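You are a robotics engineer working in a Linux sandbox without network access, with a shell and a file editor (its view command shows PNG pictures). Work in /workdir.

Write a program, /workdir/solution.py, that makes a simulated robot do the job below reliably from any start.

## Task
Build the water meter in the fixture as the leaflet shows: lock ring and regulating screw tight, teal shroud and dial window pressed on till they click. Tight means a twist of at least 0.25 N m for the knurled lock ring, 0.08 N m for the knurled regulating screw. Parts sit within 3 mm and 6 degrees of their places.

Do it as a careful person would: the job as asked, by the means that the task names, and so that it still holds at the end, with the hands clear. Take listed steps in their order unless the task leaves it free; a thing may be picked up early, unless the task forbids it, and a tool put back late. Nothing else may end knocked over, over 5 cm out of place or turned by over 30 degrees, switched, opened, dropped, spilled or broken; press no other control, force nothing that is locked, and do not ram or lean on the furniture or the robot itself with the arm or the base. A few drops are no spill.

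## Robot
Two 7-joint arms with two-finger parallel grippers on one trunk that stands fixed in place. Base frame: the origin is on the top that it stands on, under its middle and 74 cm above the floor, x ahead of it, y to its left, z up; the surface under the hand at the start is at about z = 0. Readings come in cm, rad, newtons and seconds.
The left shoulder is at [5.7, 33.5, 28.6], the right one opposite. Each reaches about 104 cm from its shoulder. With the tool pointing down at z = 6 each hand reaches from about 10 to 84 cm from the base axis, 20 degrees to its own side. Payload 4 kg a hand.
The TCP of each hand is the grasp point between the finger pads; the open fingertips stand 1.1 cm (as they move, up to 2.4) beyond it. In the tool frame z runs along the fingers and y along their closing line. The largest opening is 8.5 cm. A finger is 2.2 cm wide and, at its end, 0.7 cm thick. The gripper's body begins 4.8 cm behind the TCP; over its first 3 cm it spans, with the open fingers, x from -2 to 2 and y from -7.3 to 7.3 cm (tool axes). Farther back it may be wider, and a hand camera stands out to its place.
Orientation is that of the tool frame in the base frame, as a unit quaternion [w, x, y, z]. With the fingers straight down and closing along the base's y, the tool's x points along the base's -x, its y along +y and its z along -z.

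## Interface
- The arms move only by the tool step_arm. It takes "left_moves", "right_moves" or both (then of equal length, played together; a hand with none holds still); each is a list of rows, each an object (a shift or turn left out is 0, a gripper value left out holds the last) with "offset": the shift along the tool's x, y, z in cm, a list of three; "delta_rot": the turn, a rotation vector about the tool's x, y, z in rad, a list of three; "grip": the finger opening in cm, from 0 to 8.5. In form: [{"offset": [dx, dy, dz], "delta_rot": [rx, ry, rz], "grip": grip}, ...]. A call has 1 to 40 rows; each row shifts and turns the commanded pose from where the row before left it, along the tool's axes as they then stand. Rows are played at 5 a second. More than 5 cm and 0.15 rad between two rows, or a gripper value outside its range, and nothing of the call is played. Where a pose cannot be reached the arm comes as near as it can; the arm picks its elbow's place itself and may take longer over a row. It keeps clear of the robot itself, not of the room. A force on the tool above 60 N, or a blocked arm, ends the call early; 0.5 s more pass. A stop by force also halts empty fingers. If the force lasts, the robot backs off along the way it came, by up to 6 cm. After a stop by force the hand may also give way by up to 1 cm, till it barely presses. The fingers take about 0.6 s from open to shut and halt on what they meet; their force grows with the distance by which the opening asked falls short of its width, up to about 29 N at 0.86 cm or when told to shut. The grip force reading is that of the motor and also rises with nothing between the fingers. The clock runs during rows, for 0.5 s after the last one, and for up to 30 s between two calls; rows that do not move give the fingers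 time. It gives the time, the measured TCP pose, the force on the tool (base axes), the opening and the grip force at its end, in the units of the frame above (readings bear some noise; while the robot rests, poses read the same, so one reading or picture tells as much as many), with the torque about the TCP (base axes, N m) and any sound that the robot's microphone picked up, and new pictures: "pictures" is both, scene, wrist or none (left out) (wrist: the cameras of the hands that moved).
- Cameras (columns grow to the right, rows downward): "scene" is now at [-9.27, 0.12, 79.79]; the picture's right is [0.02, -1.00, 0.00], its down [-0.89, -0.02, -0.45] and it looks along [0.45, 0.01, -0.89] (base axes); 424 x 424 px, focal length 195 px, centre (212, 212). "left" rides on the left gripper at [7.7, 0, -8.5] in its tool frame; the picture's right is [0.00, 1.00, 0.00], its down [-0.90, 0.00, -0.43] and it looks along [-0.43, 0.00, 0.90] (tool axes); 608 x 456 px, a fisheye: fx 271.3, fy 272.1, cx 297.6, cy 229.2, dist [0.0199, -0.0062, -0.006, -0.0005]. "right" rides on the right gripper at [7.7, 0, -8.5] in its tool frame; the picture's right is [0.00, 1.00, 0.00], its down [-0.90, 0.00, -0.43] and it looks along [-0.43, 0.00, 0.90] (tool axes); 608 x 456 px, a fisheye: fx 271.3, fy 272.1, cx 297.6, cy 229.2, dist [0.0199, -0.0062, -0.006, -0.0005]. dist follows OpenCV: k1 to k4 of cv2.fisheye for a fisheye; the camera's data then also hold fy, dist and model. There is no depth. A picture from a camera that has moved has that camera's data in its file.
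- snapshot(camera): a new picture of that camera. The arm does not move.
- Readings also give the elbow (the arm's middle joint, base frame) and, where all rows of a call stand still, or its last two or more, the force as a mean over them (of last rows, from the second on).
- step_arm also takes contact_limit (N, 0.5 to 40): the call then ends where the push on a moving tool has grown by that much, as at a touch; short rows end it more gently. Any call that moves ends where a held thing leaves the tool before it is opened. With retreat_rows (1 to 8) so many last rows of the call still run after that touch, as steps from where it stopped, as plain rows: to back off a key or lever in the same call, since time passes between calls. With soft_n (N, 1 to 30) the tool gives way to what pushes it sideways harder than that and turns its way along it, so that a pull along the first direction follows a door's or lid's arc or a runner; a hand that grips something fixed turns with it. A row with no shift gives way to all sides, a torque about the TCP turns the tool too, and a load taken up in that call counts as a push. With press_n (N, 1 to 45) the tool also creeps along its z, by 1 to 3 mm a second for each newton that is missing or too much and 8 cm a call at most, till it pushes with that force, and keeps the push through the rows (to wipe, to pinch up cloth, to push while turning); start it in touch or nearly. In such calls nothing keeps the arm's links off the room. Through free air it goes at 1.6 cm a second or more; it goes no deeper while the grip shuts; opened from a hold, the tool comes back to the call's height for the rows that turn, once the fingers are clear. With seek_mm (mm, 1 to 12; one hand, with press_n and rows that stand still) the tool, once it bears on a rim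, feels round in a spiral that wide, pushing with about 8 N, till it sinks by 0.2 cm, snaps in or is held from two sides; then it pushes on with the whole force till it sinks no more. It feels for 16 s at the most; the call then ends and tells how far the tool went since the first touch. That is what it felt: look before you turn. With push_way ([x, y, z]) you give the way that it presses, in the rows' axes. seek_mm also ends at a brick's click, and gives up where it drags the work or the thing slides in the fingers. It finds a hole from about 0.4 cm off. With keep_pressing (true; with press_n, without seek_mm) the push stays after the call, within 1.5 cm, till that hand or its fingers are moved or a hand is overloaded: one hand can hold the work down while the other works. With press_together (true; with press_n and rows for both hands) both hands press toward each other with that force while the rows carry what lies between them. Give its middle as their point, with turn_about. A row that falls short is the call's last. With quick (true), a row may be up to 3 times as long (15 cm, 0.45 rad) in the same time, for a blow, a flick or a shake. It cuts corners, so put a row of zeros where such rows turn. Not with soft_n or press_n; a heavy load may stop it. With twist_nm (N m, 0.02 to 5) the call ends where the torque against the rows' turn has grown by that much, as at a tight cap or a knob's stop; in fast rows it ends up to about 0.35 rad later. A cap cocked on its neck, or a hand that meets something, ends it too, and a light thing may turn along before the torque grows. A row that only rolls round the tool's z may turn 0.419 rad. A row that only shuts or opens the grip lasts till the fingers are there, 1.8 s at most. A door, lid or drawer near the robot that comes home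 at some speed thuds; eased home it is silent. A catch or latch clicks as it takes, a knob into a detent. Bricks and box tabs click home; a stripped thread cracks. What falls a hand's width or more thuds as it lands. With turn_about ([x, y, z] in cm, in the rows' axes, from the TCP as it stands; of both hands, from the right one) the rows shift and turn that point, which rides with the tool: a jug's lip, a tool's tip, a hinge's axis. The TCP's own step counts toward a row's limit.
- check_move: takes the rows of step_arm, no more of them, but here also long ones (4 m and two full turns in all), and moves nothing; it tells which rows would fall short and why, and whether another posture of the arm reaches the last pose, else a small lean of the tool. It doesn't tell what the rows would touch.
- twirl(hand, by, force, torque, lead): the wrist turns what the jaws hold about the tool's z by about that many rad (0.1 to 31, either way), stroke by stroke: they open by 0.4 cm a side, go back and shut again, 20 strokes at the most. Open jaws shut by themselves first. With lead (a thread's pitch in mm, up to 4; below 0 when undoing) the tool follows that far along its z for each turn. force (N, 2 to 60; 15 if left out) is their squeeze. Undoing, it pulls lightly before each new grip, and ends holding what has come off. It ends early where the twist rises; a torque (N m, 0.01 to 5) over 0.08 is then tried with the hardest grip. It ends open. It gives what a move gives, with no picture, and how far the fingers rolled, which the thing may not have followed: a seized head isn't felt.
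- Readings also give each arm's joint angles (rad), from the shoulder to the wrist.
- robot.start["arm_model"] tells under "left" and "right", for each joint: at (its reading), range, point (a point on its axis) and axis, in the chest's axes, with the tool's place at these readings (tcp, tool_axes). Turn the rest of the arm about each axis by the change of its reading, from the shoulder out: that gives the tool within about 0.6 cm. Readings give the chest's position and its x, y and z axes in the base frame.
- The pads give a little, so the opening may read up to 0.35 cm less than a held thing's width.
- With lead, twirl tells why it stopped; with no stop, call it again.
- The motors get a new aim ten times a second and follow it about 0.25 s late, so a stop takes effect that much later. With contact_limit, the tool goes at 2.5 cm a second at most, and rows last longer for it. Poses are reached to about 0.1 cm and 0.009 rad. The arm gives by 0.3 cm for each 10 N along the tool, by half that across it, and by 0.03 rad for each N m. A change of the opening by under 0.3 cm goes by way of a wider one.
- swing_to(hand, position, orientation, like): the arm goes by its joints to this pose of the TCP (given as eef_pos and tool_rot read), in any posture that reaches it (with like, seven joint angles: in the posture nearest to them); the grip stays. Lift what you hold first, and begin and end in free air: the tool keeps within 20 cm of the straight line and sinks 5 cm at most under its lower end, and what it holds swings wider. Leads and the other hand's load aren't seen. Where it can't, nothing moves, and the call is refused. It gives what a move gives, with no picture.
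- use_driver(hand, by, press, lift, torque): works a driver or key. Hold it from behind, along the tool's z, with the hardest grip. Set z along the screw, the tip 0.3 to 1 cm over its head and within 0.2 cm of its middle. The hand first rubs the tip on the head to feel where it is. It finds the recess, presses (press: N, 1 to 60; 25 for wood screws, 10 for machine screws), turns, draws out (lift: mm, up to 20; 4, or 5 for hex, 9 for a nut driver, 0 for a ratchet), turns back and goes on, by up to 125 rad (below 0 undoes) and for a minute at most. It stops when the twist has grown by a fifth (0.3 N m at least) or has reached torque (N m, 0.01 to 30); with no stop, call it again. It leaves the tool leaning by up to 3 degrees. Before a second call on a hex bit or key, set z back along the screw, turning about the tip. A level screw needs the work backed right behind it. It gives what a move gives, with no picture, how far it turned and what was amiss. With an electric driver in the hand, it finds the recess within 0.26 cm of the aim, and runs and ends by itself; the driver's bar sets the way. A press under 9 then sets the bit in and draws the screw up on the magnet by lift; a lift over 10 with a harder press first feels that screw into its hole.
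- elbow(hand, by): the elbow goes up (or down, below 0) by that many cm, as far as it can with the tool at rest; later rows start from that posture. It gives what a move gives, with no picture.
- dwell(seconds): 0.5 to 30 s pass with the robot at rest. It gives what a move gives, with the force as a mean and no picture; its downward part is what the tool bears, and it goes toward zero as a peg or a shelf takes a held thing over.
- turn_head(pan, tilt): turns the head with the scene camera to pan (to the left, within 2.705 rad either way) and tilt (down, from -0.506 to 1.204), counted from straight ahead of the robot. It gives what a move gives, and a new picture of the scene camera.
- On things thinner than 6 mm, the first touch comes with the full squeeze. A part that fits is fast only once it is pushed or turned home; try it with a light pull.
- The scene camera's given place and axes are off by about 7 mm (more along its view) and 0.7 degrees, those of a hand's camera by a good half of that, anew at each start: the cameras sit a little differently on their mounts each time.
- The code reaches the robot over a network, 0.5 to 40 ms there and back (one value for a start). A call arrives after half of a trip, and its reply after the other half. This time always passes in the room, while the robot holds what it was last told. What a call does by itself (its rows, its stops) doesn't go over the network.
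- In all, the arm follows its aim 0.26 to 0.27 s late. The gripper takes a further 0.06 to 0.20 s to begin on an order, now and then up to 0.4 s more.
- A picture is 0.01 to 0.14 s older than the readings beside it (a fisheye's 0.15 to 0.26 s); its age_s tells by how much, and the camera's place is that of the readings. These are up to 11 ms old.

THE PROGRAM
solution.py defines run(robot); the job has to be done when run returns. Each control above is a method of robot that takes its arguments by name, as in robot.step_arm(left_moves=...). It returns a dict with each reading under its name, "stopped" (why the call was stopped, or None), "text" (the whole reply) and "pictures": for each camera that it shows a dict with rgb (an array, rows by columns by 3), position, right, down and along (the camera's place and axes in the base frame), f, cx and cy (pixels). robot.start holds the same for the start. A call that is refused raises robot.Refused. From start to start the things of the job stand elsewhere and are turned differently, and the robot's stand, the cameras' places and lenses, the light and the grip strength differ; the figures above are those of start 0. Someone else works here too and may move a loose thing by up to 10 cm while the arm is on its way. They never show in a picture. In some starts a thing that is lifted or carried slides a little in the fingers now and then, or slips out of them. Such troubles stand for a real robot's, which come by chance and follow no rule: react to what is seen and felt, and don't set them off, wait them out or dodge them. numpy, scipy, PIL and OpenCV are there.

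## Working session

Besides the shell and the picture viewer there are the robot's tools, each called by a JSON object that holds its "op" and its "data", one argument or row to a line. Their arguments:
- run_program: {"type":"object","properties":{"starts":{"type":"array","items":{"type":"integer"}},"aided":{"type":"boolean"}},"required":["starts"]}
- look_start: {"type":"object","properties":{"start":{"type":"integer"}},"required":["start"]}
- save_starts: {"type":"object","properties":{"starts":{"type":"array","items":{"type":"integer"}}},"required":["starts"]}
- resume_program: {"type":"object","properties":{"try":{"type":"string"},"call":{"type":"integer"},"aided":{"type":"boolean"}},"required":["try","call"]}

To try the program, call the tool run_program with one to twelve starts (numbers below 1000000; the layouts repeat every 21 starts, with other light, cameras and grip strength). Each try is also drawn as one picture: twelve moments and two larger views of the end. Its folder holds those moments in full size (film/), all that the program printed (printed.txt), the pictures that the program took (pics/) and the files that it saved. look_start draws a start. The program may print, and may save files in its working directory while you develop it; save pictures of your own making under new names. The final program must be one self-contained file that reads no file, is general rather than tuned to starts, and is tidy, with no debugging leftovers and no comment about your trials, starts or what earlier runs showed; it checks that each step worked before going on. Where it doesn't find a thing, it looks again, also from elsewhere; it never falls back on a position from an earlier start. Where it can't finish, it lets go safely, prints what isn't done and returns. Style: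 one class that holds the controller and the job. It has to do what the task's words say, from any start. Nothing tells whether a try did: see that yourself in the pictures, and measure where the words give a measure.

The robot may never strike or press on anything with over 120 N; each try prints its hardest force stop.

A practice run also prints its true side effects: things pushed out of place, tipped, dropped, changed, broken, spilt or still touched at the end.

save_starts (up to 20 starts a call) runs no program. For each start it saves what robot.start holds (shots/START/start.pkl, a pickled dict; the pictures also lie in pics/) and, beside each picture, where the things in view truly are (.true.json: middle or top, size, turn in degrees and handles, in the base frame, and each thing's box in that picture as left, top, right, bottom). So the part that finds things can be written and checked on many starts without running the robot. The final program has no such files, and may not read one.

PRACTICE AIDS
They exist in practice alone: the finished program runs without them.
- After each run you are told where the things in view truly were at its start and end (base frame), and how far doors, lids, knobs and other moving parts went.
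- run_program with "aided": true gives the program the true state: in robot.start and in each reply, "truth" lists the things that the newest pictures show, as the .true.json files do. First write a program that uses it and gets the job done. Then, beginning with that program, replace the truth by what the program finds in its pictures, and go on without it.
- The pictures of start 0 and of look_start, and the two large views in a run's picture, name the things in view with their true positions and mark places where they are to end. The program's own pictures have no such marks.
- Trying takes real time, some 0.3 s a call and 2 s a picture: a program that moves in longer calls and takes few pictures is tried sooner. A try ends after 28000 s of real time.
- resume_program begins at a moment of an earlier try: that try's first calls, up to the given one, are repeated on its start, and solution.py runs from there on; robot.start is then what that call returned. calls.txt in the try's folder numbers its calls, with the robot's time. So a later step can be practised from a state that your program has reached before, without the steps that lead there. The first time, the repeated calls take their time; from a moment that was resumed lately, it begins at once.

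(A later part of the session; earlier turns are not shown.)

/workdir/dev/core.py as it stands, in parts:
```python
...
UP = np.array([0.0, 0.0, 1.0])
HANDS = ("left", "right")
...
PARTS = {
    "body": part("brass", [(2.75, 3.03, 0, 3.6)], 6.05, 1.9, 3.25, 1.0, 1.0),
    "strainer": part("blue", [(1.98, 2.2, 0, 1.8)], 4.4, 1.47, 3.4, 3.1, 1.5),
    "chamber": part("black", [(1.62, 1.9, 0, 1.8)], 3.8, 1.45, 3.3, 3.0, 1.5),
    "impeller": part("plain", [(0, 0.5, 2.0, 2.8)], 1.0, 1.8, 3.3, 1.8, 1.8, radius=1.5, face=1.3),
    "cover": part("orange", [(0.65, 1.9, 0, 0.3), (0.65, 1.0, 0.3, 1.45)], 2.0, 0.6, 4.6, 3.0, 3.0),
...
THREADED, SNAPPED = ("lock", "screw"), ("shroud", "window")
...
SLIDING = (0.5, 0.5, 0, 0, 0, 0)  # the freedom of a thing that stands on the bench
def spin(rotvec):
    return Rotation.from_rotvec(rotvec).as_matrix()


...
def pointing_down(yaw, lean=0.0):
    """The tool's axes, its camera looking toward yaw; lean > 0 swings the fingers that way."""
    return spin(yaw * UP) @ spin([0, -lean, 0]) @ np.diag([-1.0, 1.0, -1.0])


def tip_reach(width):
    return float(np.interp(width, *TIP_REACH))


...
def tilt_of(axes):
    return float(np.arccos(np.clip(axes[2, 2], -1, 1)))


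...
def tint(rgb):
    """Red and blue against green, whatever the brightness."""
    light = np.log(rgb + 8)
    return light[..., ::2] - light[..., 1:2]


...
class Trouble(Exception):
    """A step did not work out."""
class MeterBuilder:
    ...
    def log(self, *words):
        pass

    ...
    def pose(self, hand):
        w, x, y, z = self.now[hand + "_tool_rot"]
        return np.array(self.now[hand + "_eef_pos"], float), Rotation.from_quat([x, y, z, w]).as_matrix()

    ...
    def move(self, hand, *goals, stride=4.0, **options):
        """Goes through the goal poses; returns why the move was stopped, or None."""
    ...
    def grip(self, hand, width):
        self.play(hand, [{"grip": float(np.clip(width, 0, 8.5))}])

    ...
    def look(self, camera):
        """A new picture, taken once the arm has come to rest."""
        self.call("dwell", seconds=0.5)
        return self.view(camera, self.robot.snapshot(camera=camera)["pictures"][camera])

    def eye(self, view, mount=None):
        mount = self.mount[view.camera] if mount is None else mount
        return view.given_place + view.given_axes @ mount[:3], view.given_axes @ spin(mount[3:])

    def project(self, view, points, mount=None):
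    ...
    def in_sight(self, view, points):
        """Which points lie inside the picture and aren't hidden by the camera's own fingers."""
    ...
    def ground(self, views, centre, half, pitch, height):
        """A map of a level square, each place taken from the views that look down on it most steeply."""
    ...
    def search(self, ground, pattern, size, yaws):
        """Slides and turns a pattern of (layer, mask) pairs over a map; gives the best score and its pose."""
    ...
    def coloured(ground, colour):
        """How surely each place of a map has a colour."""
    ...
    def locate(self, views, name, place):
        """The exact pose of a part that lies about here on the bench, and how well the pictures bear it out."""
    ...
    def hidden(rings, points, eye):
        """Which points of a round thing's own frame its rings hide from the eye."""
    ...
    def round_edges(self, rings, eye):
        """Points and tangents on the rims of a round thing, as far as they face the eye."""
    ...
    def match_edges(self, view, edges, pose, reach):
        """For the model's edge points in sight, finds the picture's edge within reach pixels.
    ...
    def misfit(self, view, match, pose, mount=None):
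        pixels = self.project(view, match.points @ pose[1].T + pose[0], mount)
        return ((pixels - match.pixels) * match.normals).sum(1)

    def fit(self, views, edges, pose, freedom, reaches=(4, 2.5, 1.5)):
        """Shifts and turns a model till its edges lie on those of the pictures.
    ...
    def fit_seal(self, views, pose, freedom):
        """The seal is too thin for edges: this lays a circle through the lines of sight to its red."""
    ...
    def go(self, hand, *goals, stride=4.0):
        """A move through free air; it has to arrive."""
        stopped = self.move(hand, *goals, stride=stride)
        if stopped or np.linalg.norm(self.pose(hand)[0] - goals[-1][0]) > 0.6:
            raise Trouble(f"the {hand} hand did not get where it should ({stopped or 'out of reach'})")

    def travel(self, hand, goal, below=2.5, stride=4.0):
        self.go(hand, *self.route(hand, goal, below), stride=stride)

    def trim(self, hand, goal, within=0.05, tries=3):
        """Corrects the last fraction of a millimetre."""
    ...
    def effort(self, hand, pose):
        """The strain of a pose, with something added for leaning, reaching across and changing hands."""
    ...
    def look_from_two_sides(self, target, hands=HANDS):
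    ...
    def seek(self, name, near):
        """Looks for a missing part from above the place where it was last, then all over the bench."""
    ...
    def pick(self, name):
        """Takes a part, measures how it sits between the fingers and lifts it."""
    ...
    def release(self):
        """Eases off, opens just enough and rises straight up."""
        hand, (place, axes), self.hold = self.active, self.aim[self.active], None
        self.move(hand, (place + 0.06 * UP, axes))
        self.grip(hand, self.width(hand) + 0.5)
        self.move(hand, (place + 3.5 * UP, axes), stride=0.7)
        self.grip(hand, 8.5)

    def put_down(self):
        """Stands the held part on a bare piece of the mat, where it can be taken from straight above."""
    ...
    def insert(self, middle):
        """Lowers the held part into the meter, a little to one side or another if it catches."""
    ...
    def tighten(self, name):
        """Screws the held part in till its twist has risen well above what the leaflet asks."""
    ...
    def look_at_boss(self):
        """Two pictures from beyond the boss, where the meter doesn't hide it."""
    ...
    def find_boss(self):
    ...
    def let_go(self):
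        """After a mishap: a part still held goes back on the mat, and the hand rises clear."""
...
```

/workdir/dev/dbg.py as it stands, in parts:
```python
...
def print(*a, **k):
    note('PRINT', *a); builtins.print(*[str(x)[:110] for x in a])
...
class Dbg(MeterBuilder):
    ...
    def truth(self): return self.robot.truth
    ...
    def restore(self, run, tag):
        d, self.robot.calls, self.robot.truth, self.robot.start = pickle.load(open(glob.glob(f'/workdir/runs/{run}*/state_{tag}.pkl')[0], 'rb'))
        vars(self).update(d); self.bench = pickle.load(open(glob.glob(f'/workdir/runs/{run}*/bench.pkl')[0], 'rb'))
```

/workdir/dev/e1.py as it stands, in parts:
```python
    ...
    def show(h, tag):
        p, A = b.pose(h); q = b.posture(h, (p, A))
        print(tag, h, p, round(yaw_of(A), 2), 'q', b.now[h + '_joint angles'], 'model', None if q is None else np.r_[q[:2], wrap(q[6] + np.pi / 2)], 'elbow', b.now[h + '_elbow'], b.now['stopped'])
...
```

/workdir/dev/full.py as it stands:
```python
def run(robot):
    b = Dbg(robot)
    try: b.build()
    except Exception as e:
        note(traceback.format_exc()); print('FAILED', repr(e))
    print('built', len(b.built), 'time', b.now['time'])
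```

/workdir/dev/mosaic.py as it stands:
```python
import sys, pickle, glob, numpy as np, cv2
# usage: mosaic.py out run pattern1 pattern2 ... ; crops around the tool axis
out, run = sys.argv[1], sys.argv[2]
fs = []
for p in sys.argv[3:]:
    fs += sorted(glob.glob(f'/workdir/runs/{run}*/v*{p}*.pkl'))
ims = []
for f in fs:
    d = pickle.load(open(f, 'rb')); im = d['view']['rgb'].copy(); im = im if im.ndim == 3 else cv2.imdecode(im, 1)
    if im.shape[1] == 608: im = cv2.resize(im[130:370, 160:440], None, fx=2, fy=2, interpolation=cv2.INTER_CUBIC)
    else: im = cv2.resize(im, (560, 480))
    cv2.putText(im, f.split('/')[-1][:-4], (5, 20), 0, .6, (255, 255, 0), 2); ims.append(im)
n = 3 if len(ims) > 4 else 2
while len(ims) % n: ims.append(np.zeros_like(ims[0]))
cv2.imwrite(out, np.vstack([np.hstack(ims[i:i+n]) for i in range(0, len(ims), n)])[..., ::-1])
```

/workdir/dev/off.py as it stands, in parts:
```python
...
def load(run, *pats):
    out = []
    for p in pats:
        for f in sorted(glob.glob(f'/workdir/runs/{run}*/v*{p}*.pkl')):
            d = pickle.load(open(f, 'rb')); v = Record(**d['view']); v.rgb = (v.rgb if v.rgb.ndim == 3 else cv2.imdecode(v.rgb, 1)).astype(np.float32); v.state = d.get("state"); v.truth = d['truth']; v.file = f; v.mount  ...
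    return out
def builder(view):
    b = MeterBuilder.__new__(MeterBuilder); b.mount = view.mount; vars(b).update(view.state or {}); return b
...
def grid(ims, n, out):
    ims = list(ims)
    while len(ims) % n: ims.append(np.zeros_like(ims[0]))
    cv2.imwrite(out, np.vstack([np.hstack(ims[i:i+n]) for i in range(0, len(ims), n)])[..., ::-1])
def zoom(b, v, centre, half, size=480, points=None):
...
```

```bash
cd /workdir; grep -v " move \| trim \|stock" runs/026_start0/log.txt | cut -c1-170 | head -110
```

```text
[16 #7] bench 0.565 [28.25  5.75  0.  ] -1.606 [0.21699292957782745, 0.6760953068733215] [47.98 18.28  0.  ] -1.571
[40 #24] calibrated right [-0.12 -0.16  0.39] [ 0.45  0.24 -0.63] [27.5   5.01 -0.08 -1.57  0.28] 0.187
[40 #24] fixture right [27.38  4.62  0.  ] [27.5   5.01 -0.08] 0.998
[70 #41] calibrated left [-0.2  -0.44  0.48] [-0.04  0.33 -0.1 ] [27.5   5.01 -0.05 -1.57  0.09] 0.193
[70 #41] fixture left [27.12  5.38  0.  ] [27.5   5.01 -0.05] 0.974
[108 #66] leaflet 0.748 [0.12 0.12 0.  ]
[108 #66] boss ends [0.65, 0.33]
[108 #66] rail 0.35 [41.97 33.91  0.  ]
CHECKPOINT body 66
[122 #70] boss ends [0.69, 0.32]
[122 #70] spot body 0.704 0.0 [22.03 31.79  0.  ] 0.497
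[132 #79] gripped body 6.08 28.7 [ 0.01  0.07 -0.01]
[133 #81] held body [-0.07  0.02  3.78] 0.379 [0. 0. 0.]
[139 #85] hold body 0.011 0.492 0.379 6.08
[150 #90] lowered body [0.01 0.06 0.02] [0.1, 0.0, -2.3] 6.08
[162 #102] host body [0.03 0.03 0.  ] 0.467
[162 #102] inspect body [-0.09  0.01 -0.05] 1.502 0.534
TRUTH body [ 0.   -0.01] [1.0, 4.6] 0 -89.0
CHECKPOINT strainer 102
[173 #107] spot strainer 0.795 0.0 [34.97 18.93  0.  ] 0.846
[181 #111] gripped strainer 4.29 28.8 [-0.02 -0.05  0.03]
[182 #113] held strainer [-0.05 -0.03  3.7 ] 0.65 [-0.01 -0.01  0.  ]
[186 #117] hold strainer 0.015 0.642 0.65 4.29
[192 #120] lowered strainer [0.08 0.04 0.01] [-0.6, 0.6, 0.5] 4.29
[204 #132] host body [0.03 0.04 0.  ] 0.503
[204 #132] inspect strainer [-0.02  0.03 -0.07] 1.25 0.595
TRUTH strainer [0.1  0.09] [1.5, 3.3] 0 -71.0
CHECKPOINT chamber 132
[209 #136] spot chamber 0.566 0.0 [35.18 26.39  0.  ] 0.459
[218 #143] gripped chamber 3.78 28.4 [ 0.02 -0.02 -0.01]
[219 #145] held chamber [-0.04  0.02  3.72] 0.444 [-0.03 -0.    0.  ]
[224 #149] hold chamber -0.285 0.433 0.444 3.78
[229 #152] lowered chamber [-0.02  0.03  0.25] [0.0, 0.7, 0.5] 3.78
[231 #155] hold chamber -0.342 0.449 0.444 3.78
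[235 #157] lowered chamber [ 0.01 -0.14  0.09] [-0.2, -1.1, 0.7] 3.7
[248 #169] host body [0.03 0.06 0.  ] 0.552
[248 #169] inspect chamber [-0.02  0.06  0.06] 4.302 0.436
TRUTH chamber [0.   0.09] [1.6, 5.6] 26 -127.0
CHECKPOINT impeller 169
[252 #173] spot impeller 0.656 0.0 [35.32 33.97  0.  ] 0.778
[261 #180] gripped impeller 0.99 29.2 [-0.1   0.07  0.05]
[262 #182] held impeller [ 0.12 -0.03  4.28] 0.556 [0.01 0.04 0.  ]
[268 #186] hold impeller -0.006 0.606 0.556 0.99
[270 #187] lowered impeller [0.09 0.07 3.18] [-0.2, 0.2, -0.4] 0.99
[272 #190] hold impeller -0.015 0.545 0.556 0.99
[280 #195] lowered impeller [ 0.07 -0.05  0.01] [1.0, 0.2, 0.8] 0.99
[292 #207] host body [0.02 0.05 0.  ] 0.516
[292 #207] inspect impeller [ 0.09 -0.08 -0.21] 2.203 0.73
TRUTH impeller [ 0.   -0.01] [1.8, 4.6] 0 -158.0
CHECKPOINT cover 207
[297 #211] spot cover 0.922 0.0 [42.61 17.91  0.  ] 0.571
[305 #217] gripped cover 1.99 28.7 [0.02 0.02 0.01]
[306 #219] held cover [ 0.04 -0.02  3.02] 0.49 [0.06 0.   0.  ]
[312 #223] hold cover 0.047 0.592 0.49 1.99
[318 #225] lowered cover [-0.01 -0.01 -0.03] [0.0, -0.2, 0.5] 1.99
[330 #237] host body [-0.02  0.06  0.  ] 0.512
[330 #237] inspect cover [-0.05  0.01 -0.01] 2.71 0.632
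TRUTH cover [-0.1  -0.01] [3.0, 4.5] 0 -134.0
CHECKPOINT seal 237
[340 #245] spot seal 0.998 0.0 [41.86 33.66  0.81] 1.0
[340 #245] rail 0.459 [42.01 34.11  0.  ]
[352 #251] gripped seal 5.14 10.3 [-0.01  0.01  0.  ]
[353 #253] held seal [ 0.   -0.04  1.91] 1.0 [0.03 0.02 0.  ]
[359 #257] hold seal -0.022 0.972 1.0 5.14
[362 #260] lowered seal [-0.04  0.02  0.18] [0.2, 1.2, 0.2] 5.14
[375 #272] host body [-0.04  0.05  0.  ] 0.519
[375 #272] inspect seal [-0.22  0.06  0.36] 3.725 1.0
PRINT the seal does not sit right
[390 #280] spot seal 0.292 0.277 [29.02  7.12 21.16] 0.111
[390 #280] not spotted seal 0.292
[421 #305] leaflet 0.722 [-0.12 -0.12  0.  ]
[471 #330] leaflet 0.757 [ 0.12 -0.12  0.  ]
[508 #355] leaflet 0.724 [-0.12  0.12  0.  ]
PRINT the seal was not found
[520 #362] spot seal 0.311 0.285 [26.86 -6.98 21.96] 0.111
[520 #362] not spotted seal 0.311
   >> 384 check_move ['right hand would fall short: row 5, 6, 7 (row 5: the arm would meet the other arm; short by 0.4 cm and 0.0 rad; no clear posture reaches the last p
[551 #384] check right hand would fall short: row 5, 6, 7 (row 5: the arm would meet the other arm; short by 0.4 cm and 0.0 rad; no clear posture reaches the last pose fr
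[555 #388] leaflet 0.758 [0.12 0.12 0.  ]
[595 #413] leaflet 0.717 [-0.12 -0.12  0.  ]
[633 #438] leaflet 0.747 [0.12 0.12 0.  ]
PRINT the seal was not found
[646 #445] spot seal 0.262 0.138 [26.43  8.36 10.69] 0.139
[646 #445] not spotted seal 0.262
   >> 450 check_move ['right hand would fall short: row 7 (row 7: the arm would meet the other arm; short by 0.3 cm and 0.0 rad; no clear posture reaches the last pose fr
[650 #450] check right hand would fall short: row 7 (row 7: the arm would meet the other arm; short by 0.3 cm and 0.0 rad; no clear posture reaches the last pose from her
[676 #471] leaflet 0.732 [-0.12 -0.12  0.  ]
[728 #496] leaflet 0.762 [0.12 0.12 0.  ]
[767 #521] leaflet 0.727 [-0.12 -0.12  0.  ]
PRINT the seal was not found
[780 #528] spot seal 0.3 0.287 [26.68 -7.72 22.72] 0.111
[780 #528] not spotted seal 0.3
   >> 546 elbow ['left hand out of reach, approached as far as the arm can: row 1']
[806 #546] elbow left [-0.14, 0.469, 0.661, 1.152, -0.281, 1.611, 0.436] [-0.236, 0.445, 0.478, 1.15, -0.199, 1.592, 0.372]
[817 #554] leaflet 0.751 [0.12 0.12 0.  ]
[860 #579] leaflet 0.712 [-0.12 -0.38  0.  ]
[898 #604] leaflet 0.744 [0.12 0.38 0.  ]
PRINT the seal was not found
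[912 #611] spot seal 0.254 0.187 [25.5  10.54  9.43] 0.111
[912 #611] not spotted seal 0.254
[944 #636] leaflet 0.72 [-0.12 -0.12  0.  ]
[995 #661] leaflet 0.752 [ 0.12 -0.12  0.  ]
[1034 #686] leaflet 0.735 [-0.12  0.12  0.  ]
PRINT the seal was not found
[1047 #693] spot seal 0.302 0.285 [27.34 -5.5  20.6 ] 0.111
[1047 #693] not spotted seal 0.302
   >> 711 elbow ['left hand out of reach, approached as far as the arm can: row 1']
[1072 #711] elbow left [-0.161, 0.466, 0.628, 1.157, -0.269, 1.599, 0.429] [-0.305, 0.438, 0.36, 1.148, -0.152, 1.58, 0.337]
[1084 #719] leaflet 0.755 [0.12 0.12 0.  ]
[1126 #744] leaflet 0.728 [-0.12 -0.12  0.  ]
```

```bash
cd /workdir; ls runs/026_start0 | grep seal | head -12 | tr '\n' ' '; python dev/mosaic.py pics/a.png 026 seal_pick seal_check seal_inspect
```

```text
state_seal.pkl v045_seal_approach.pkl v046_seal_approach.pkl v047_seal_pick.pkl v048_seal_check_hold.pkl v049_seal_inspect.pkl v050_seal_inspect.pkl v051_seal_seek.pkl v052_seal_survey.pkl v053_seal_survey.pkl v054_seal_survey.pkl v055_seal_survey.pkl 
```

View /workdir/pics/a.png

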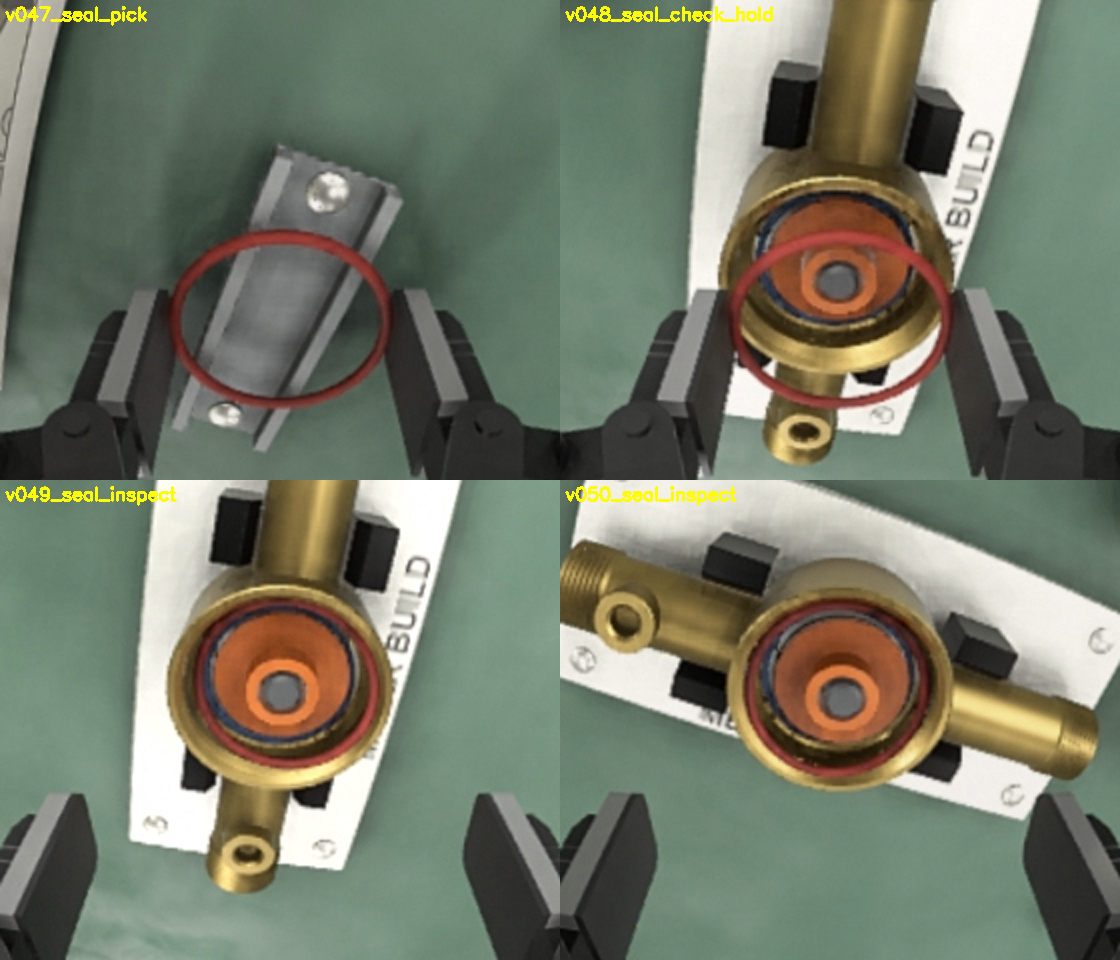

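```bash
cd /workdir; cat > /tmp/a.py <<'E'
import sys; sys.path.insert(0,'/workdir/dev')
from off import *
ims=[]
for v in load('026','body_inspect')[:1]+load('026','chamber_inspect'):
    b=builder(v); ims.append(zoom(b,v,np.array([27.5,5,4.0]),70,560))
for v in load('026','chamber_approach','chamber_pick','chamber_check')[:3]:
    b=builder(v); c=np.array(v.truth['chamber']['centre']); ims.append(zoom(b,v,c,60,560))
ims=[(255*(i/255.)**0.75).astype(np.uint8) for i in ims]
grid(ims,3,'pics/a.png')
E
python /tmp/a.py
```

```text
(no output)
```

View /workdir/pics/a.png

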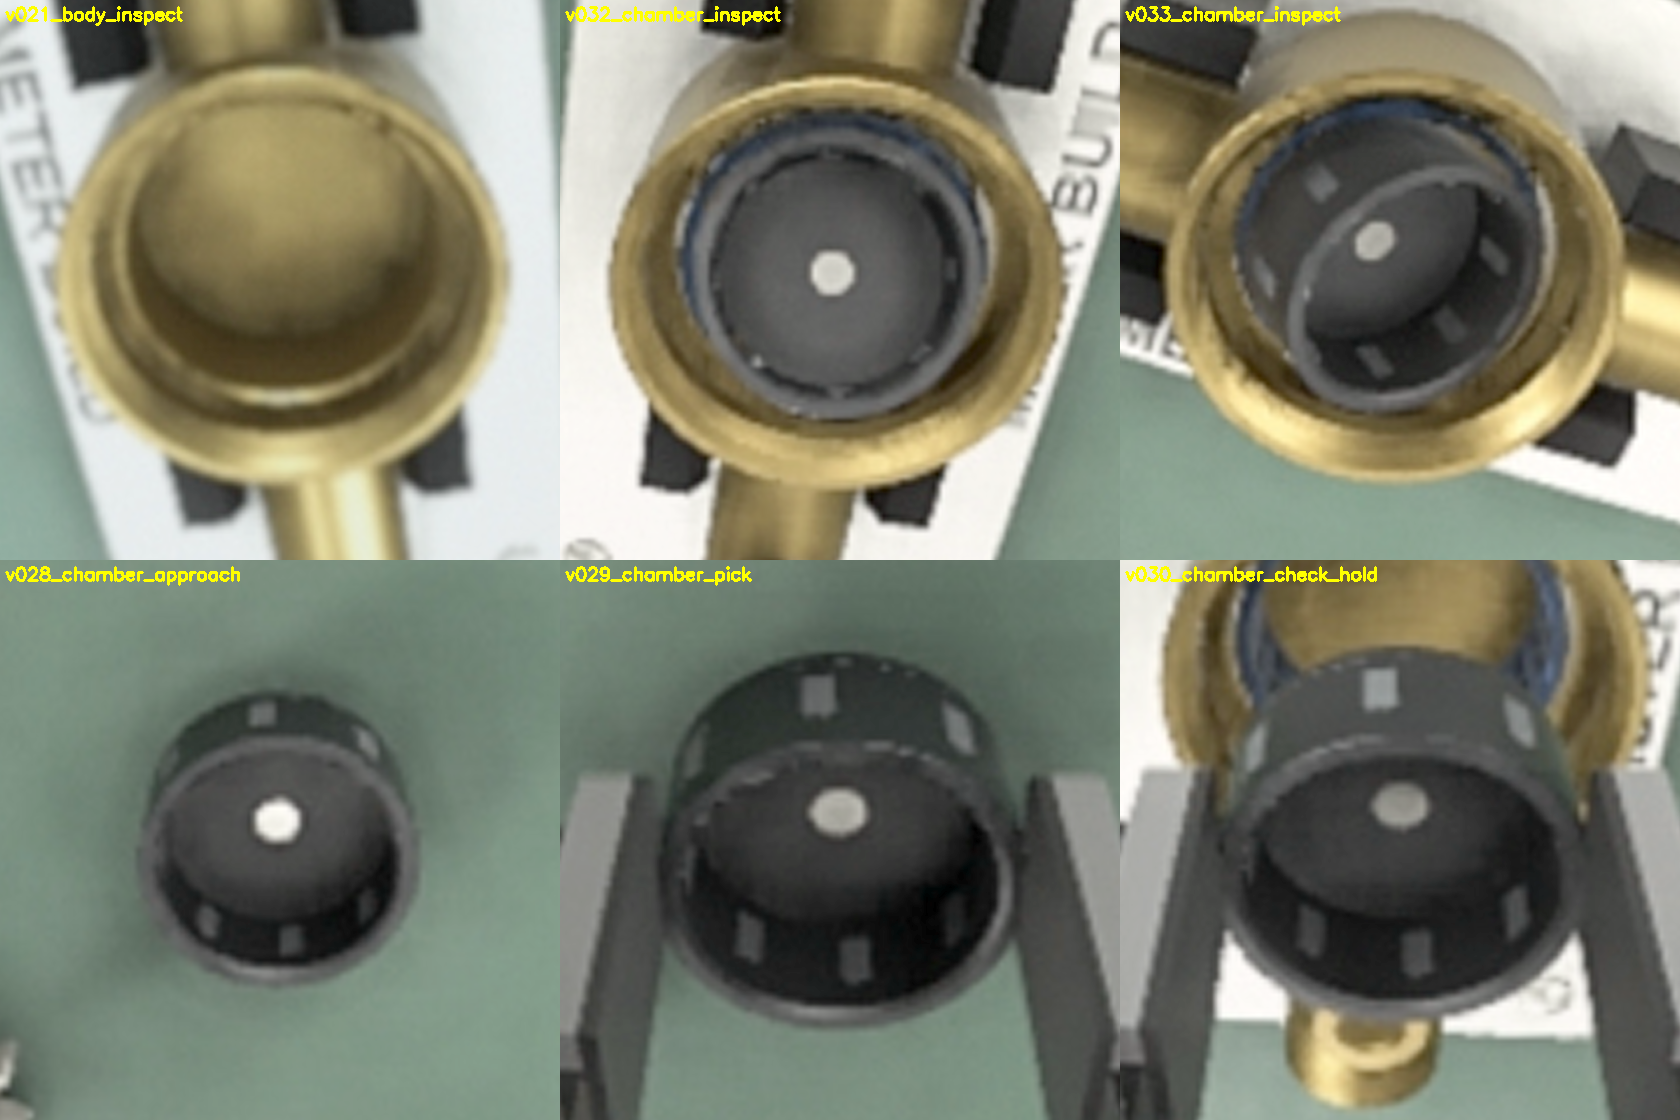

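```bash
cd /workdir; cat >> dev/dbg.py <<'E'
    def restore_view(self, run, number, calls):
        self.restore(run, 'body'); d = pickle.load(open(glob.glob(f'/workdir/runs/{run}*/v{number:03d}_*.pkl')[0], 'rb'))
        vars(self).update(d['state']); self.robot.truth = d['truth']; self.robot.calls = calls; self.aim = {h: self.pose(h) for h in HANDS}
    def tell(self, *names):
        self.robot.snapshot(camera=self.active)
        for name in names:
            t = self.truth[name]; print('TRUTH', name, np.array(t['centre'][:2]) - self.fixture[0][:2], t['foot_top_z'], t['tilt'], t['yaw'])
E
cat > dev/x1.py <<'E'
def run(robot):
    b = Dbg(robot); b.restore_view('026', 50, 272); hand = b.active; b.tell('seal', 'body')
    c = np.array([27.46, 5.06, 0]); R = pointing_down(-np.pi / 2)
    for opening in (3.5,):
        b.grip(hand, opening); z = tip_reach(opening)
        b.travel(hand, (c + (z + 5.2) * UP, R)); b.trim(hand, (c + (z + 5.2) * UP, R))
        for limit in (2, 4, 8):
            b.move(hand, (c + (z + 3.6) * UP, R), stride=0.08, contact_limit=limit)
            print('tips', b.pose(hand)[0] - c - z * UP, b.now[hand + '_force'], b.now['stopped']); b.tell('seal')
            b.go(hand, (c + (z + 5.2) * UP, R), stride=0.3); b.tell('seal')
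E
cat dev/core.py dev/dbg.py dev/x1.py > solution.py
```

```text
(no output)
```

{"op": "resume_program", "data": {
  "try": "026_start0",
  "call": 272,
  "aided": true
}}

```text
start 0: the program ran to its end; ended at 395 s after 16 calls; force stops 0; side effects: none; picture: runs/027_start0/film.png
truly, at the start (base frame, cm): brass meter body middle [22.0, 31.8, 1.8], turned -113.0 degrees; blue strainer ring middle [35.0, 18.9, 0.9], turned -53.0 degrees; black measuring chamber middle [34.9, 26.6, 0.9], turned -83.0 degrees; white impeller middle [35.3, 34.0, 1.4], turned -101.0 degrees; orange chamber cover middle [42.7, 17.8, 0.7], turned -93.0 degrees; red seal ring middle [41.9, 33.7, 1.0], turned -99.0 degrees; brass sealing plate middle [19.2, -11.2, 0.7], turned -78.0 degrees; steel shield ring middle [22.2, -22.2, 0.5], turned -79.0 degrees; dial register middle [37.7, -4.0, 1.6], turned -96.0 degrees; knurled lock ring middle [33.4, -31.2, 1.1], turned -78.0 degrees; teal shroud middle [30.9, -12.1, 1.4], turned -93.0 degrees; white dial window middle [49.2, -12.0, 0.7], turned -64.0 degrees; knurled regulating screw middle [42.0, -24.0, 1.8], turned -90.0 degrees; leaflet middle [57.7, 18.2, 13.3], turned -91.0 degrees
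truly, at the end (base frame, cm): brass meter body middle [27.4, 5.1, 2.8], turned -90.0 degrees; blue strainer ring middle [27.5, 5.1, 2.4], turned -69.0 degrees; black measuring chamber middle [27.4, 5.1, 2.4], turned -124.0 degrees; white impeller middle [27.4, 5.0, 3.2], turned -159.0 degrees; orange chamber cover middle [27.4, 5.0, 3.7], turned -134.0 degrees; red seal ring middle [27.4, 5.1, 3.6], turned -112.0 degrees; brass sealing plate middle [19.2, -11.2, 0.7], turned -78.0 degrees; steel shield ring middle [22.2, -22.2, 0.5], turned -79.0 degrees; dial register middle [37.7, -4.0, 1.6], turned -96.0 degrees; knurled lock ring middle [33.4, -31.2, 1.1], turned -78.0 degrees; teal shroud middle [30.9, -12.1, 1.4], turned -93.0 degrees; white dial window middle [49.2, -12.0, 0.7], turned -64.0 degrees; knurled regulating screw middle [42.0, -24.0, 1.8], turned -90.0 degrees; leaflet middle [57.7, 18.2, 13.3], turned -91.0 degrees
TRUTH seal [-0.2   0.09] [3.3, 4.5] 9 -111.0
TRUTH body [0.   0.09] [1.0, 4.6] 0 -89.0
tips [-0.01 -0.01  4.39] [-0.3, 1.1, 0.6] stopped in row 12 (left hand): the force on the tool changed by as much as was asked; the commanded pose now l
TRUTH seal [-0.2   0.09] [3.3, 4.5] 8 -110.0
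TRUTH seal [-0.2   0.09] [3.3, 4.5] 8 -110.0
tips [0.04 0.01 4.25] [-0.4, -0.1, 1.0] stopped in row 16 (left hand): the force on the tool changed by as much as was asked; the commanded pose now l
TRUTH seal [-0.2   0.09] [3.3, 4.3] 7 -111.0
TRUTH seal [-0.2   0.09] [3.3, 4.3] 7 -111.0
tips [-0.02 -0.03  4.03] [1.2, 0.1, 0.4] stopped in row 20 (left hand): the force on the tool changed by as much as was asked; the commanded pose now l
TRUTH seal [-0.1  -0.01] [3.4, 3.7] 0 -111.0
TRUTH seal [-0.1   0.09] [3.4, 3.7] 0 -112.0
```

```bash
cd /workdir; cat > /tmp/a.py <<'E'
import sys; sys.path.insert(0,'/workdir/dev')
from off import *
ims=[]
for v in load('026','seal_inspect','seal_check'):
    b=builder(v); g=b.ground([v],np.array([27.5,5,0]),3.6,0.02,3.55 if 'insp' in v.file else 6.2)
    r=b.coloured(g,'red')*g.seen
    ims+= [np.clip(g.rgb,0,255).astype(np.uint8), np.dstack([r*255]*3).astype(np.uint8)]
    t=tint(g.rgb); 
grid(ims,6,'pics/a.png')
E
python /tmp/a.py
```

```text
(no output)
```

View /workdir/pics/a.png

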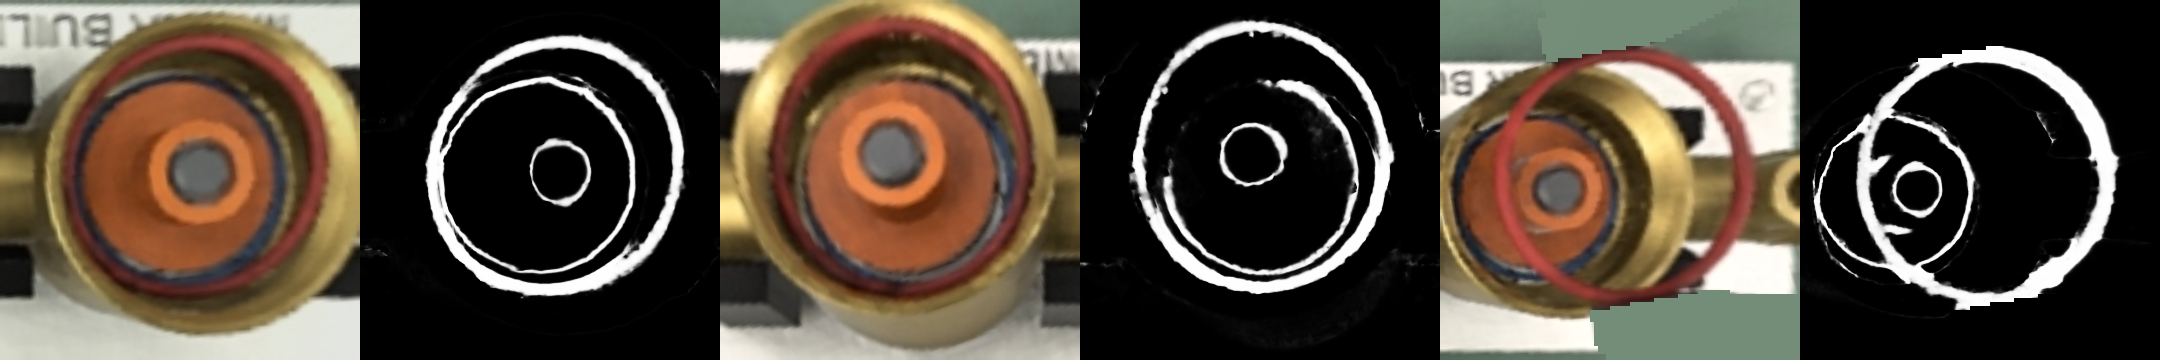

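```bash
cd /workdir; cat > dev/ed.py <<'E'
class Ed:
    def __init__(self, path='/workdir/dev/core.py'): self.path = path; self.s = open(path).read()
    def rep(self, a, b):
        assert self.s.count(a) == 1, (self.s.count(a), a); self.s = self.s.replace(a, b)
    def between(self, a, b, new):
        i = self.s.index(a); j = self.s.index(b, i + 1) if b else len(self.s); self.s = self.s[:i] + new + self.s[j:]
    def method(self, name, new):
        import re
        m = re.search(r'(    @staticmethod\n)?    def %s\(' % name, self.s); i = m.start()
        n = re.compile(r'\n\n(    @staticmethod|    def |    # ---|\ndef )').search(self.s, m.end())
        self.s = self.s[:i] + new.strip('\n') + (self.s[n.start():] if n else '\n')
    def save(self): open(self.path, 'w').write(self.s)
E
python - <<'E'
import sys; sys.path.insert(0, 'dev')
from ed import Ed
e = Ed()
e.rep('''            red = ground.points[self.coloured(ground, "red") * ground.seen > 0.5]
''', '''            red = ground.points[cv2.erode(self.coloured(ground, "red") * ground.seen, np.eye(3, dtype=np.uint8)) > 0.4]
''')
e.rep("middle, eyes, ways, tried = pose[0] + PARTS[\"seal\"].face * pose[1][:, 2], [], [], 0", "middle, eyes, ways = pose[0] + PARTS[\"seal\"].face * pose[1][:, 2], [], []")
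e.rep("for spread in (0.5, 0.2):", "for spread in (0.4, 0.15, 0.08):")
e.rep("np.mean(counts > 4)", "np.mean(counts > 2)")
e.rep('''    def round_edges(self, rings, eye):
        """Points and tangents on the rims of a round thing, as far as they face the eye."""''', '''    def round_edges(self, rings, eye, around=()):
        """Points and tangents on the rims of a round thing, but for those that it or rings around it hide."""''')
e.rep("free = ~self.hidden(rings, points, eye)", "free = ~self.hidden([*rings, *around], points, eye)")
e.method("fit_round", '''
    def fit_round(self, views, name, poses, freedom, around=()):
        """The best fit of a part from several first guesses, since one rim is easily taken for the next."""
        if name == "seal":
            return self.fit_seal(views, poses[0], freedom[:5])
        fits = [self.fit(views, lambda eye: self.round_edges(PARTS[name].rings, eye, around), pose, freedom) for pose in poses]
        return max(fits, key=lambda each: each[1])
''')
e.rep('''self.fit_round(views, name, (np.r_[place[:2], height], np.eye(3)), SLIDING, (7, 4, 2.5, 1.5))''', '''self.fit_round(views, name, scattered(np.r_[place[:2], height], np.eye(3), 0.3), SLIDING)''')
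e.rep('''def tint(rgb):''', '''def scattered(place, axes, step):
    """A pose and six more on a level circle around it."""
    return [(place, axes)] + [(place + step * spin(turn * np.pi / 3 * UP)[:, 0], axes) for turn in range(6)]


def tint(rgb):''')
e.rep("self.fit_round([self.look(hand)], name, pose, (0.3, 0.3, 0, 0, 0, 0))", "self.fit_round([self.look(hand)], name, scattered(*pose, 0.15), SLIDING)")
e.rep('''        (place, _), share = self.fit_round([view], hold.name, before, (0, 0, 0.6, 0, 0, 0), (9, 5, 2.5, 1.5))
''', '''        guesses = [(before[0] - slide * UP, before[1]) for slide in (0, 0.25, 0.5, 0.75, 1.0)]
        (place, _), share = self.fit_round([view], hold.name, guesses, (0, 0, 0.4, 0, 0, 0))
''')
e.method("press", '''
    def press(self, name, force, across=None):
        """Pushes on a part's rim with both fingertips, set across a direction; returns how proud it then stands."""
        part, hand = PARTS[name], self.active
        inner, outer, _, top = part.rings[-1]
        opening = np.clip(inner + outer - 0.7, 0, 3.5 if part.seat < 3.5 else 8.5)
        yaws = np.radians(np.arange(0, 360, 30)) if across is None else across + np.array([-0.5, 0.5]) * np.pi
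        poses = [(self.meter + (part.seat + top + tip_reach(opening)) * UP, pointing_down(yaw)) for yaw in yaws]
        place, axes = min(poses, key=lambda pose: self.effort(hand, pose))
        above = place + (self.tower + 2 - part.seat - top) * UP, axes
        self.grip(hand, opening)
        self.travel(hand, above)
        self.trim(hand, above)
        self.move(hand, (place + max(-0.6, 3.7 - part.seat - top) * UP, axes), stride=0.08, contact_limit=force)
        proud = self.pose(hand)[0][2] - place[2]
        self.go(hand, above, stride=0.4)
        self.grip(hand, 8.5)
        self.log("pressed", name, proud, self.heard)
        return proud

    def click_on(self, name):
        """The last thing heard has to be the catch taking, not its coming loose again."""
        for force in (10, 15, 22):
            if self.press(name, force) < 0.2 and self.heard[-1:] in (["snap"], ["click"]):
                return
        raise Trouble(f"the {name} did not click on")
''')
e.method("inspect", '''
    def inspect(self, name):
        """How a part sits in the meter: its shift from its place and its axes. Keeps track of the meter's middle."""
        part = PARTS[name]
        if name == "screw":
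            views, seat, around = self.look_at_boss(), self.boss + part.seat * UP, []
        else:
            views = self.look_from_two_sides(self.meter + self.tower * UP, [self.active])
            host = [each for each in ("body", "lock", "shroud") if each in self.built + [name]][-1]
            (middle, _), share = self.fit_round(views, host, scattered(self.meter + PARTS[host].seat * UP, np.eye(3), 0.15), SLIDING)
            self.log("host", host, middle - self.fixture[0], share)
            if share > 0.3:
                self.meter = middle * (1, 1, 0)
            seat = self.meter + part.seat * UP
            around = [(inner, outer, low + PARTS[each].seat - part.seat, high + PARTS[each].seat - part.seat)
                      for each in self.built for inner, outer, low, high in PARTS[each].rings]
        guesses = [(seat + rise * UP, np.eye(3)) for rise in (0, 0.4, 0.9, 1.6)]
        guesses += [(seat + tilt * part.radius * UP, spin(tilt * np.cross(UP, way)))
                    for tilt in (0.15, 0.4) for way, _ in scattered(np.zeros(3), None, 1)[1:]]
        (place, axes), share = self.fit_round(views, name, guesses, (0.3, 0.3, 0.4, 0.15, 0.15, 0), around)
        self.log("inspect", name, place - seat, np.degrees(tilt_of(axes)), share)
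        return place - seat, axes

    def settle(self, name):
        """Makes sure that a part sits in its place; one that has caught on an edge gets a light push."""
        for turn in (0, 0.5, -0.5, None):
            shift, axes = self.inspect(name)
            if np.linalg.norm(shift) < 0.3 and tilt_of(axes) < 0.1:
                return
            if turn is not None and name not in THREADED:
                self.press(name, 9, np.arctan2(axes[1, 2], axes[0, 2]) + turn)
        raise Trouble(f"the {name} does not sit right")
''')
e.method("install", '''
    def bring(self, name):
        """Takes a part into the meter, beginning anew if it slips or won't go in."""
        last = self.fixture[0]
        for _ in range(8):
            if name not in self.loose:
                self.seek(name, last)
            try:
                self.pick(name)
                if self.hold.axes[2, 2] < -0.999:
                    return self.insert(self.boss if name == "screw" else self.meter)
                self.put_down()
            except Trouble as trouble:
                print(trouble)
                last = self.pose(self.active)[0]
                self.let_go()
        raise Trouble(f"the {name} could not be put in")

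    def install(self, name):
        """One step of the leaflet."""
        self.heard = []
        if name == "screw":
            self.find_boss()
        self.bring(name)
        self.tower = max(self.tower, PARTS[name].seat + PARTS[name].height)
        if name in THREADED:
            self.tighten(name)
        else:
            self.release()
        if name in SNAPPED:
            self.click_on(name)
        self.settle(name)
''')
e.save()
E
cat > /tmp/a.py <<'E'
import sys, time; sys.path.insert(0,'/workdir/dev')
from off import *
for name in ('body','strainer','chamber','impeller','cover','seal'):
    vs=load('026',name+'_inspect'); b=builder(vs[-1]); b.look_from_two_sides=lambda *a: vs; b.log=print; t=time.time(); b.inspect(name); print('   ',time.time()-t)
for run in ('024_start26','025_start23','025_start30','025_start39'):
    vs=load(run,'seal_above','seal_side'); b=builder(vs[-1]); T=vs[-1].truth['seal']
    for V in (vs, load(run,'survey')):
        (p,A),s=b.locate(V,'seal',np.array(T['centre'])+.2); print(p+.15*A[:,2]-T['centre'],np.degrees(tilt_of(A)).round(1),T['tilt'],s, end=' | ')
    print()
E
python /tmp/a.py
```

```text
host body [0.027 0.034 1.   ] 0.4697802197802198
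inspect body [-0.09   0.002 -0.05 ] 1.5448824168083202 0.5302197802197802
    0.44985222816467285
host body [ 0.031 -0.009  1.   ] 0.5232876712328767
inspect strainer [-0.049  0.115  0.339] 5.248959878724033 0.6278195488721805
    0.40149402618408203
host body [0.028 0.066 1.   ] 0.5710382513661202
inspect chamber [-0.118  0.007  0.507] 11.556741395971732 0.5067264573991032
    0.40717411041259766
host body [0.011 0.07  1.   ] 0.5819672131147541
inspect impeller [ 0.163 -0.137 -0.204] 3.8454864848087853 0.7111111111111111
    0.34025025367736816
host body [-0.019  0.088  1.   ] 0.5191256830601093
inspect cover [-0.053 -0.03   0.019] 2.6054216444535045 0.6387096774193548
    0.4431021213531494
host body [-0.015  0.045  1.   ] 0.5409836065573771
inspect seal [-0.226  0.048  0.384] 4.005174267338358 1.0
    0.16846203804016113
[-0.052 -0.034  0.009] 11.1 11 1.0 | [-0.089 -0.068  0.026] 12.2 11 1.0 | 
[ 0.028 -0.012  0.012] 16.1 16 1.0 | [-0.013  0.043 -0.062] 16.3 16 1.0 | 
[ 0.011 -0.016 -0.02 ] 0.6 0 1.0 | [ 0.011  0.06  -0.122] 2.5 0 1.0 | 
[-0.03   0.026 -0.101] 0.5 0 1.0 | [-0.089  0.076 -0.03 ] 1.0 0 1.0 | 
```

```bash
cd /workdir; cat > dev/ov.py <<'E'
import sys; sys.path.insert(0,'/workdir/dev')
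from off import *
def overlay(b, v, name, pose, around=(), half=62, size=520, reach=1.5):
    c = pose[0] + PARTS[name].height * pose[1][:, 2] * .8
    im = zoom(b, v, c, half, size); im = (255*(im/255.)**0.8).astype(np.uint8)
    cc = b.project(v, c); k = size / 2 / half
    edges = lambda eye: b.round_edges(PARTS[name].rings, eye, around)
    P, _ = edges((b.eye(v)[0] - pose[0]) @ pose[1]); W = P @ pose[1].T + pose[0]; W = W[b.in_sight(v, W)]
    m = b.match_edges(v, edges, pose, reach); e = b.misfit(v, m, pose) if len(m.points) else []
    def dot(q, col): cv2.circle(im, tuple(np.round(((q - cc) * k + size / 2) * 4).astype(int)), 6, col, -1, cv2.LINE_AA, 2)
    for q in b.project(v, W): dot(q, (255, 0, 0))
    for q, x in zip(b.project(v, m.points @ pose[1].T + pose[0]), e):
        if abs(x) < .8: dot(q, (0, 255, 0))
    return im
def around(b, name):
    part = PARTS[name]
    return [(i, o, l + PARTS[e].seat - part.seat, h + PARTS[e].seat - part.seat) for e in b.built for i, o, l, h in PARTS[e].rings]
E
cat > /tmp/a.py <<'E'
import sys; sys.path.insert(0,'/workdir/dev')
from ov import *
ims=[]
for name,n,c in (('body','strainer',(27.52,5.03)),('strainer','strainer',(27.56,5.07)),('cover','cover',(27.43,5.05))):
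    for v in load('026',n+'_inspect'):
        b=builder(v); ims.append(overlay(b,v,name,(np.array([*c,PARTS[name].seat]),np.eye(3)),around(b,name) if name!='body' else ()))
grid([ims[i] for i in (0,2,4,1,3,5)],3,'pics/a.png')
E
python /tmp/a.py
```

```text
(no output)
```

View /workdir/pics/a.png

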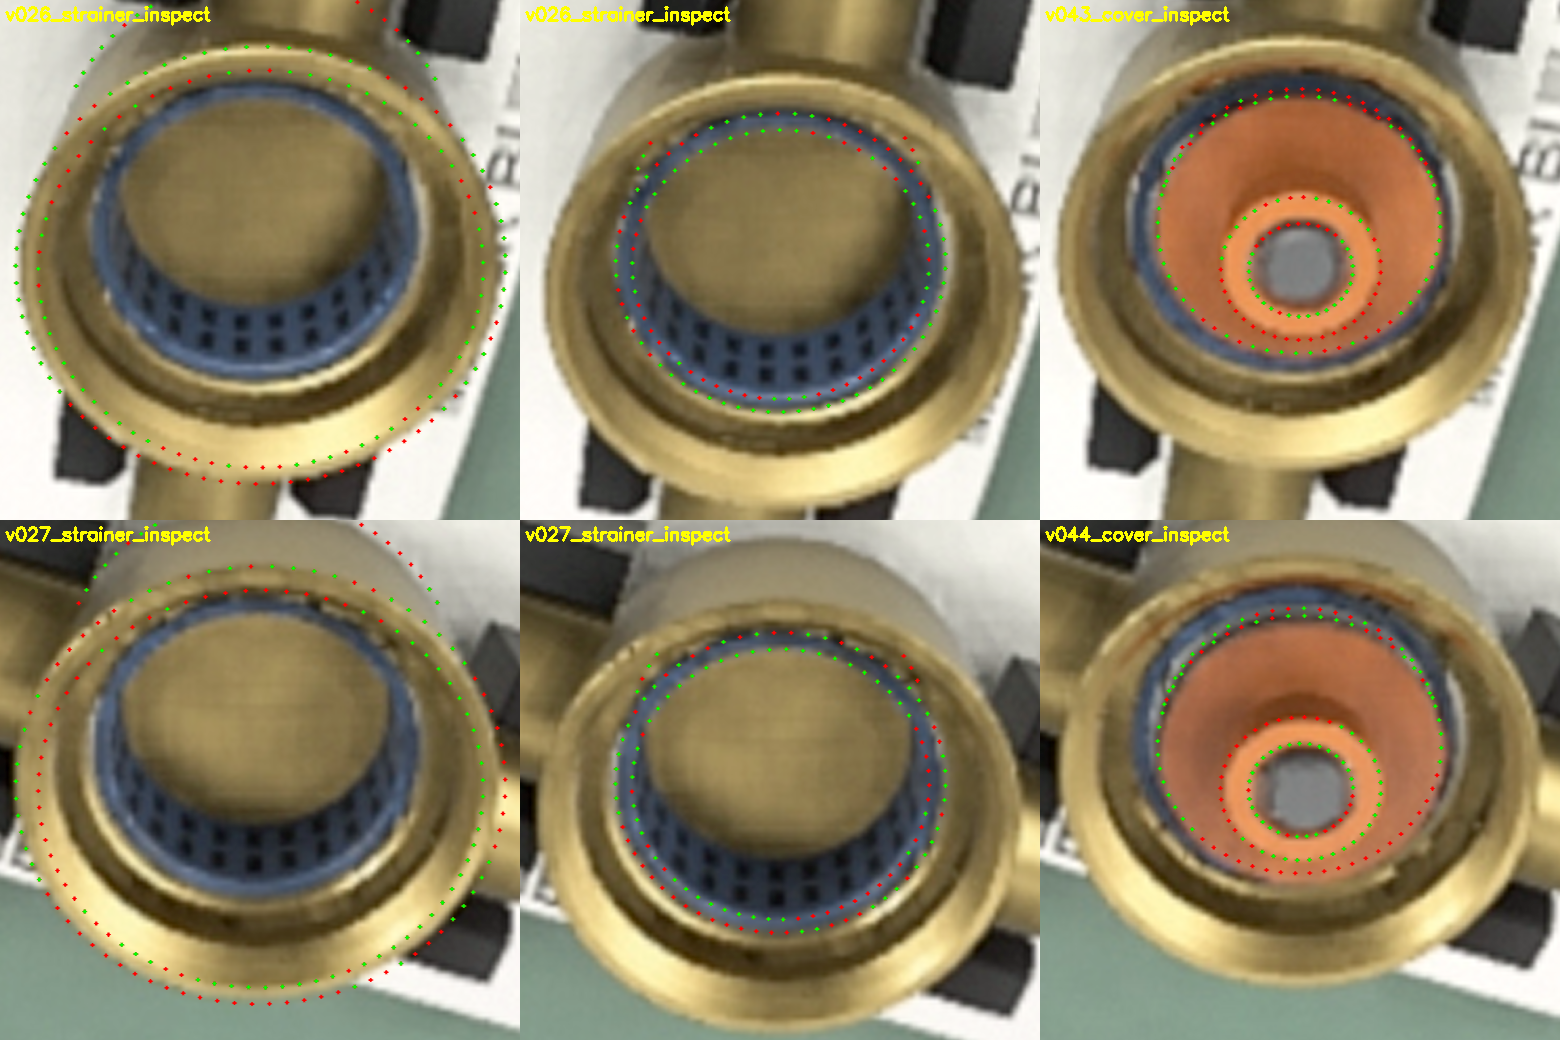

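```bash
cd /workdir; python - <<'E'
import sys; sys.path.insert(0, 'dev')
from ed import Ed
e = Ed()
e.rep('''        guesses = [(seat + rise * UP, np.eye(3)) for rise in (0, 0.4, 0.9, 1.6)]
''', '''        guesses = [(seat + rise * UP, np.eye(3)) for rise in (0.4, 0.9, 1.6)]
''')
e.rep('''        (place, axes), share = self.fit_round(views, name, guesses, (0.3, 0.3, 0.4, 0.15, 0.15, 0), around)
        self.log("inspect", name, place - seat, np.degrees(tilt_of(axes)), share)
''', '''        seated = self.fit_round(views, name, scattered(seat, np.eye(3), 0.1), (0.1, 0.1, 0.1, 0.01, 0.01, 0), around)
        caught = self.fit_round(views, name, guesses, (0.3, 0.3, 0.4, 0.15, 0.15, 0), around)
        place, axes = seated[0] if seated[1] > 0.8 * caught[1] and name != "seal" else caught[0]
        self.log("inspect", name, seated[0][0] - seat, np.degrees(tilt_of(seated[0][1])), seated[1], "or", caught[0][0] - seat, np.degrees(tilt_of(caught[0][1])), caught[1])
''')
e.save()
E
cat dev/core.py dev/dbg.py dev/full.py > solution.py; cat > dev/show.sh <<'E'
# usage: show.sh run-prefix [grep pattern] [width]
for R in /workdir/runs/$1*; do echo "=== $(basename $R)"; grep -v " move \| trim \|stock" $R/log.txt | grep -E "${2:-.}" | sed 's/  */ /g; s/\[ /[/g; s/ \]/]/g' | cut -c1-${3:-170}; done
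E
```

```text
(no output)
```

{"op": "run_program", "data": {
  "starts": [0],
  "aided": true
}}

```text
start 0: the simulator could not run this start; take another
```

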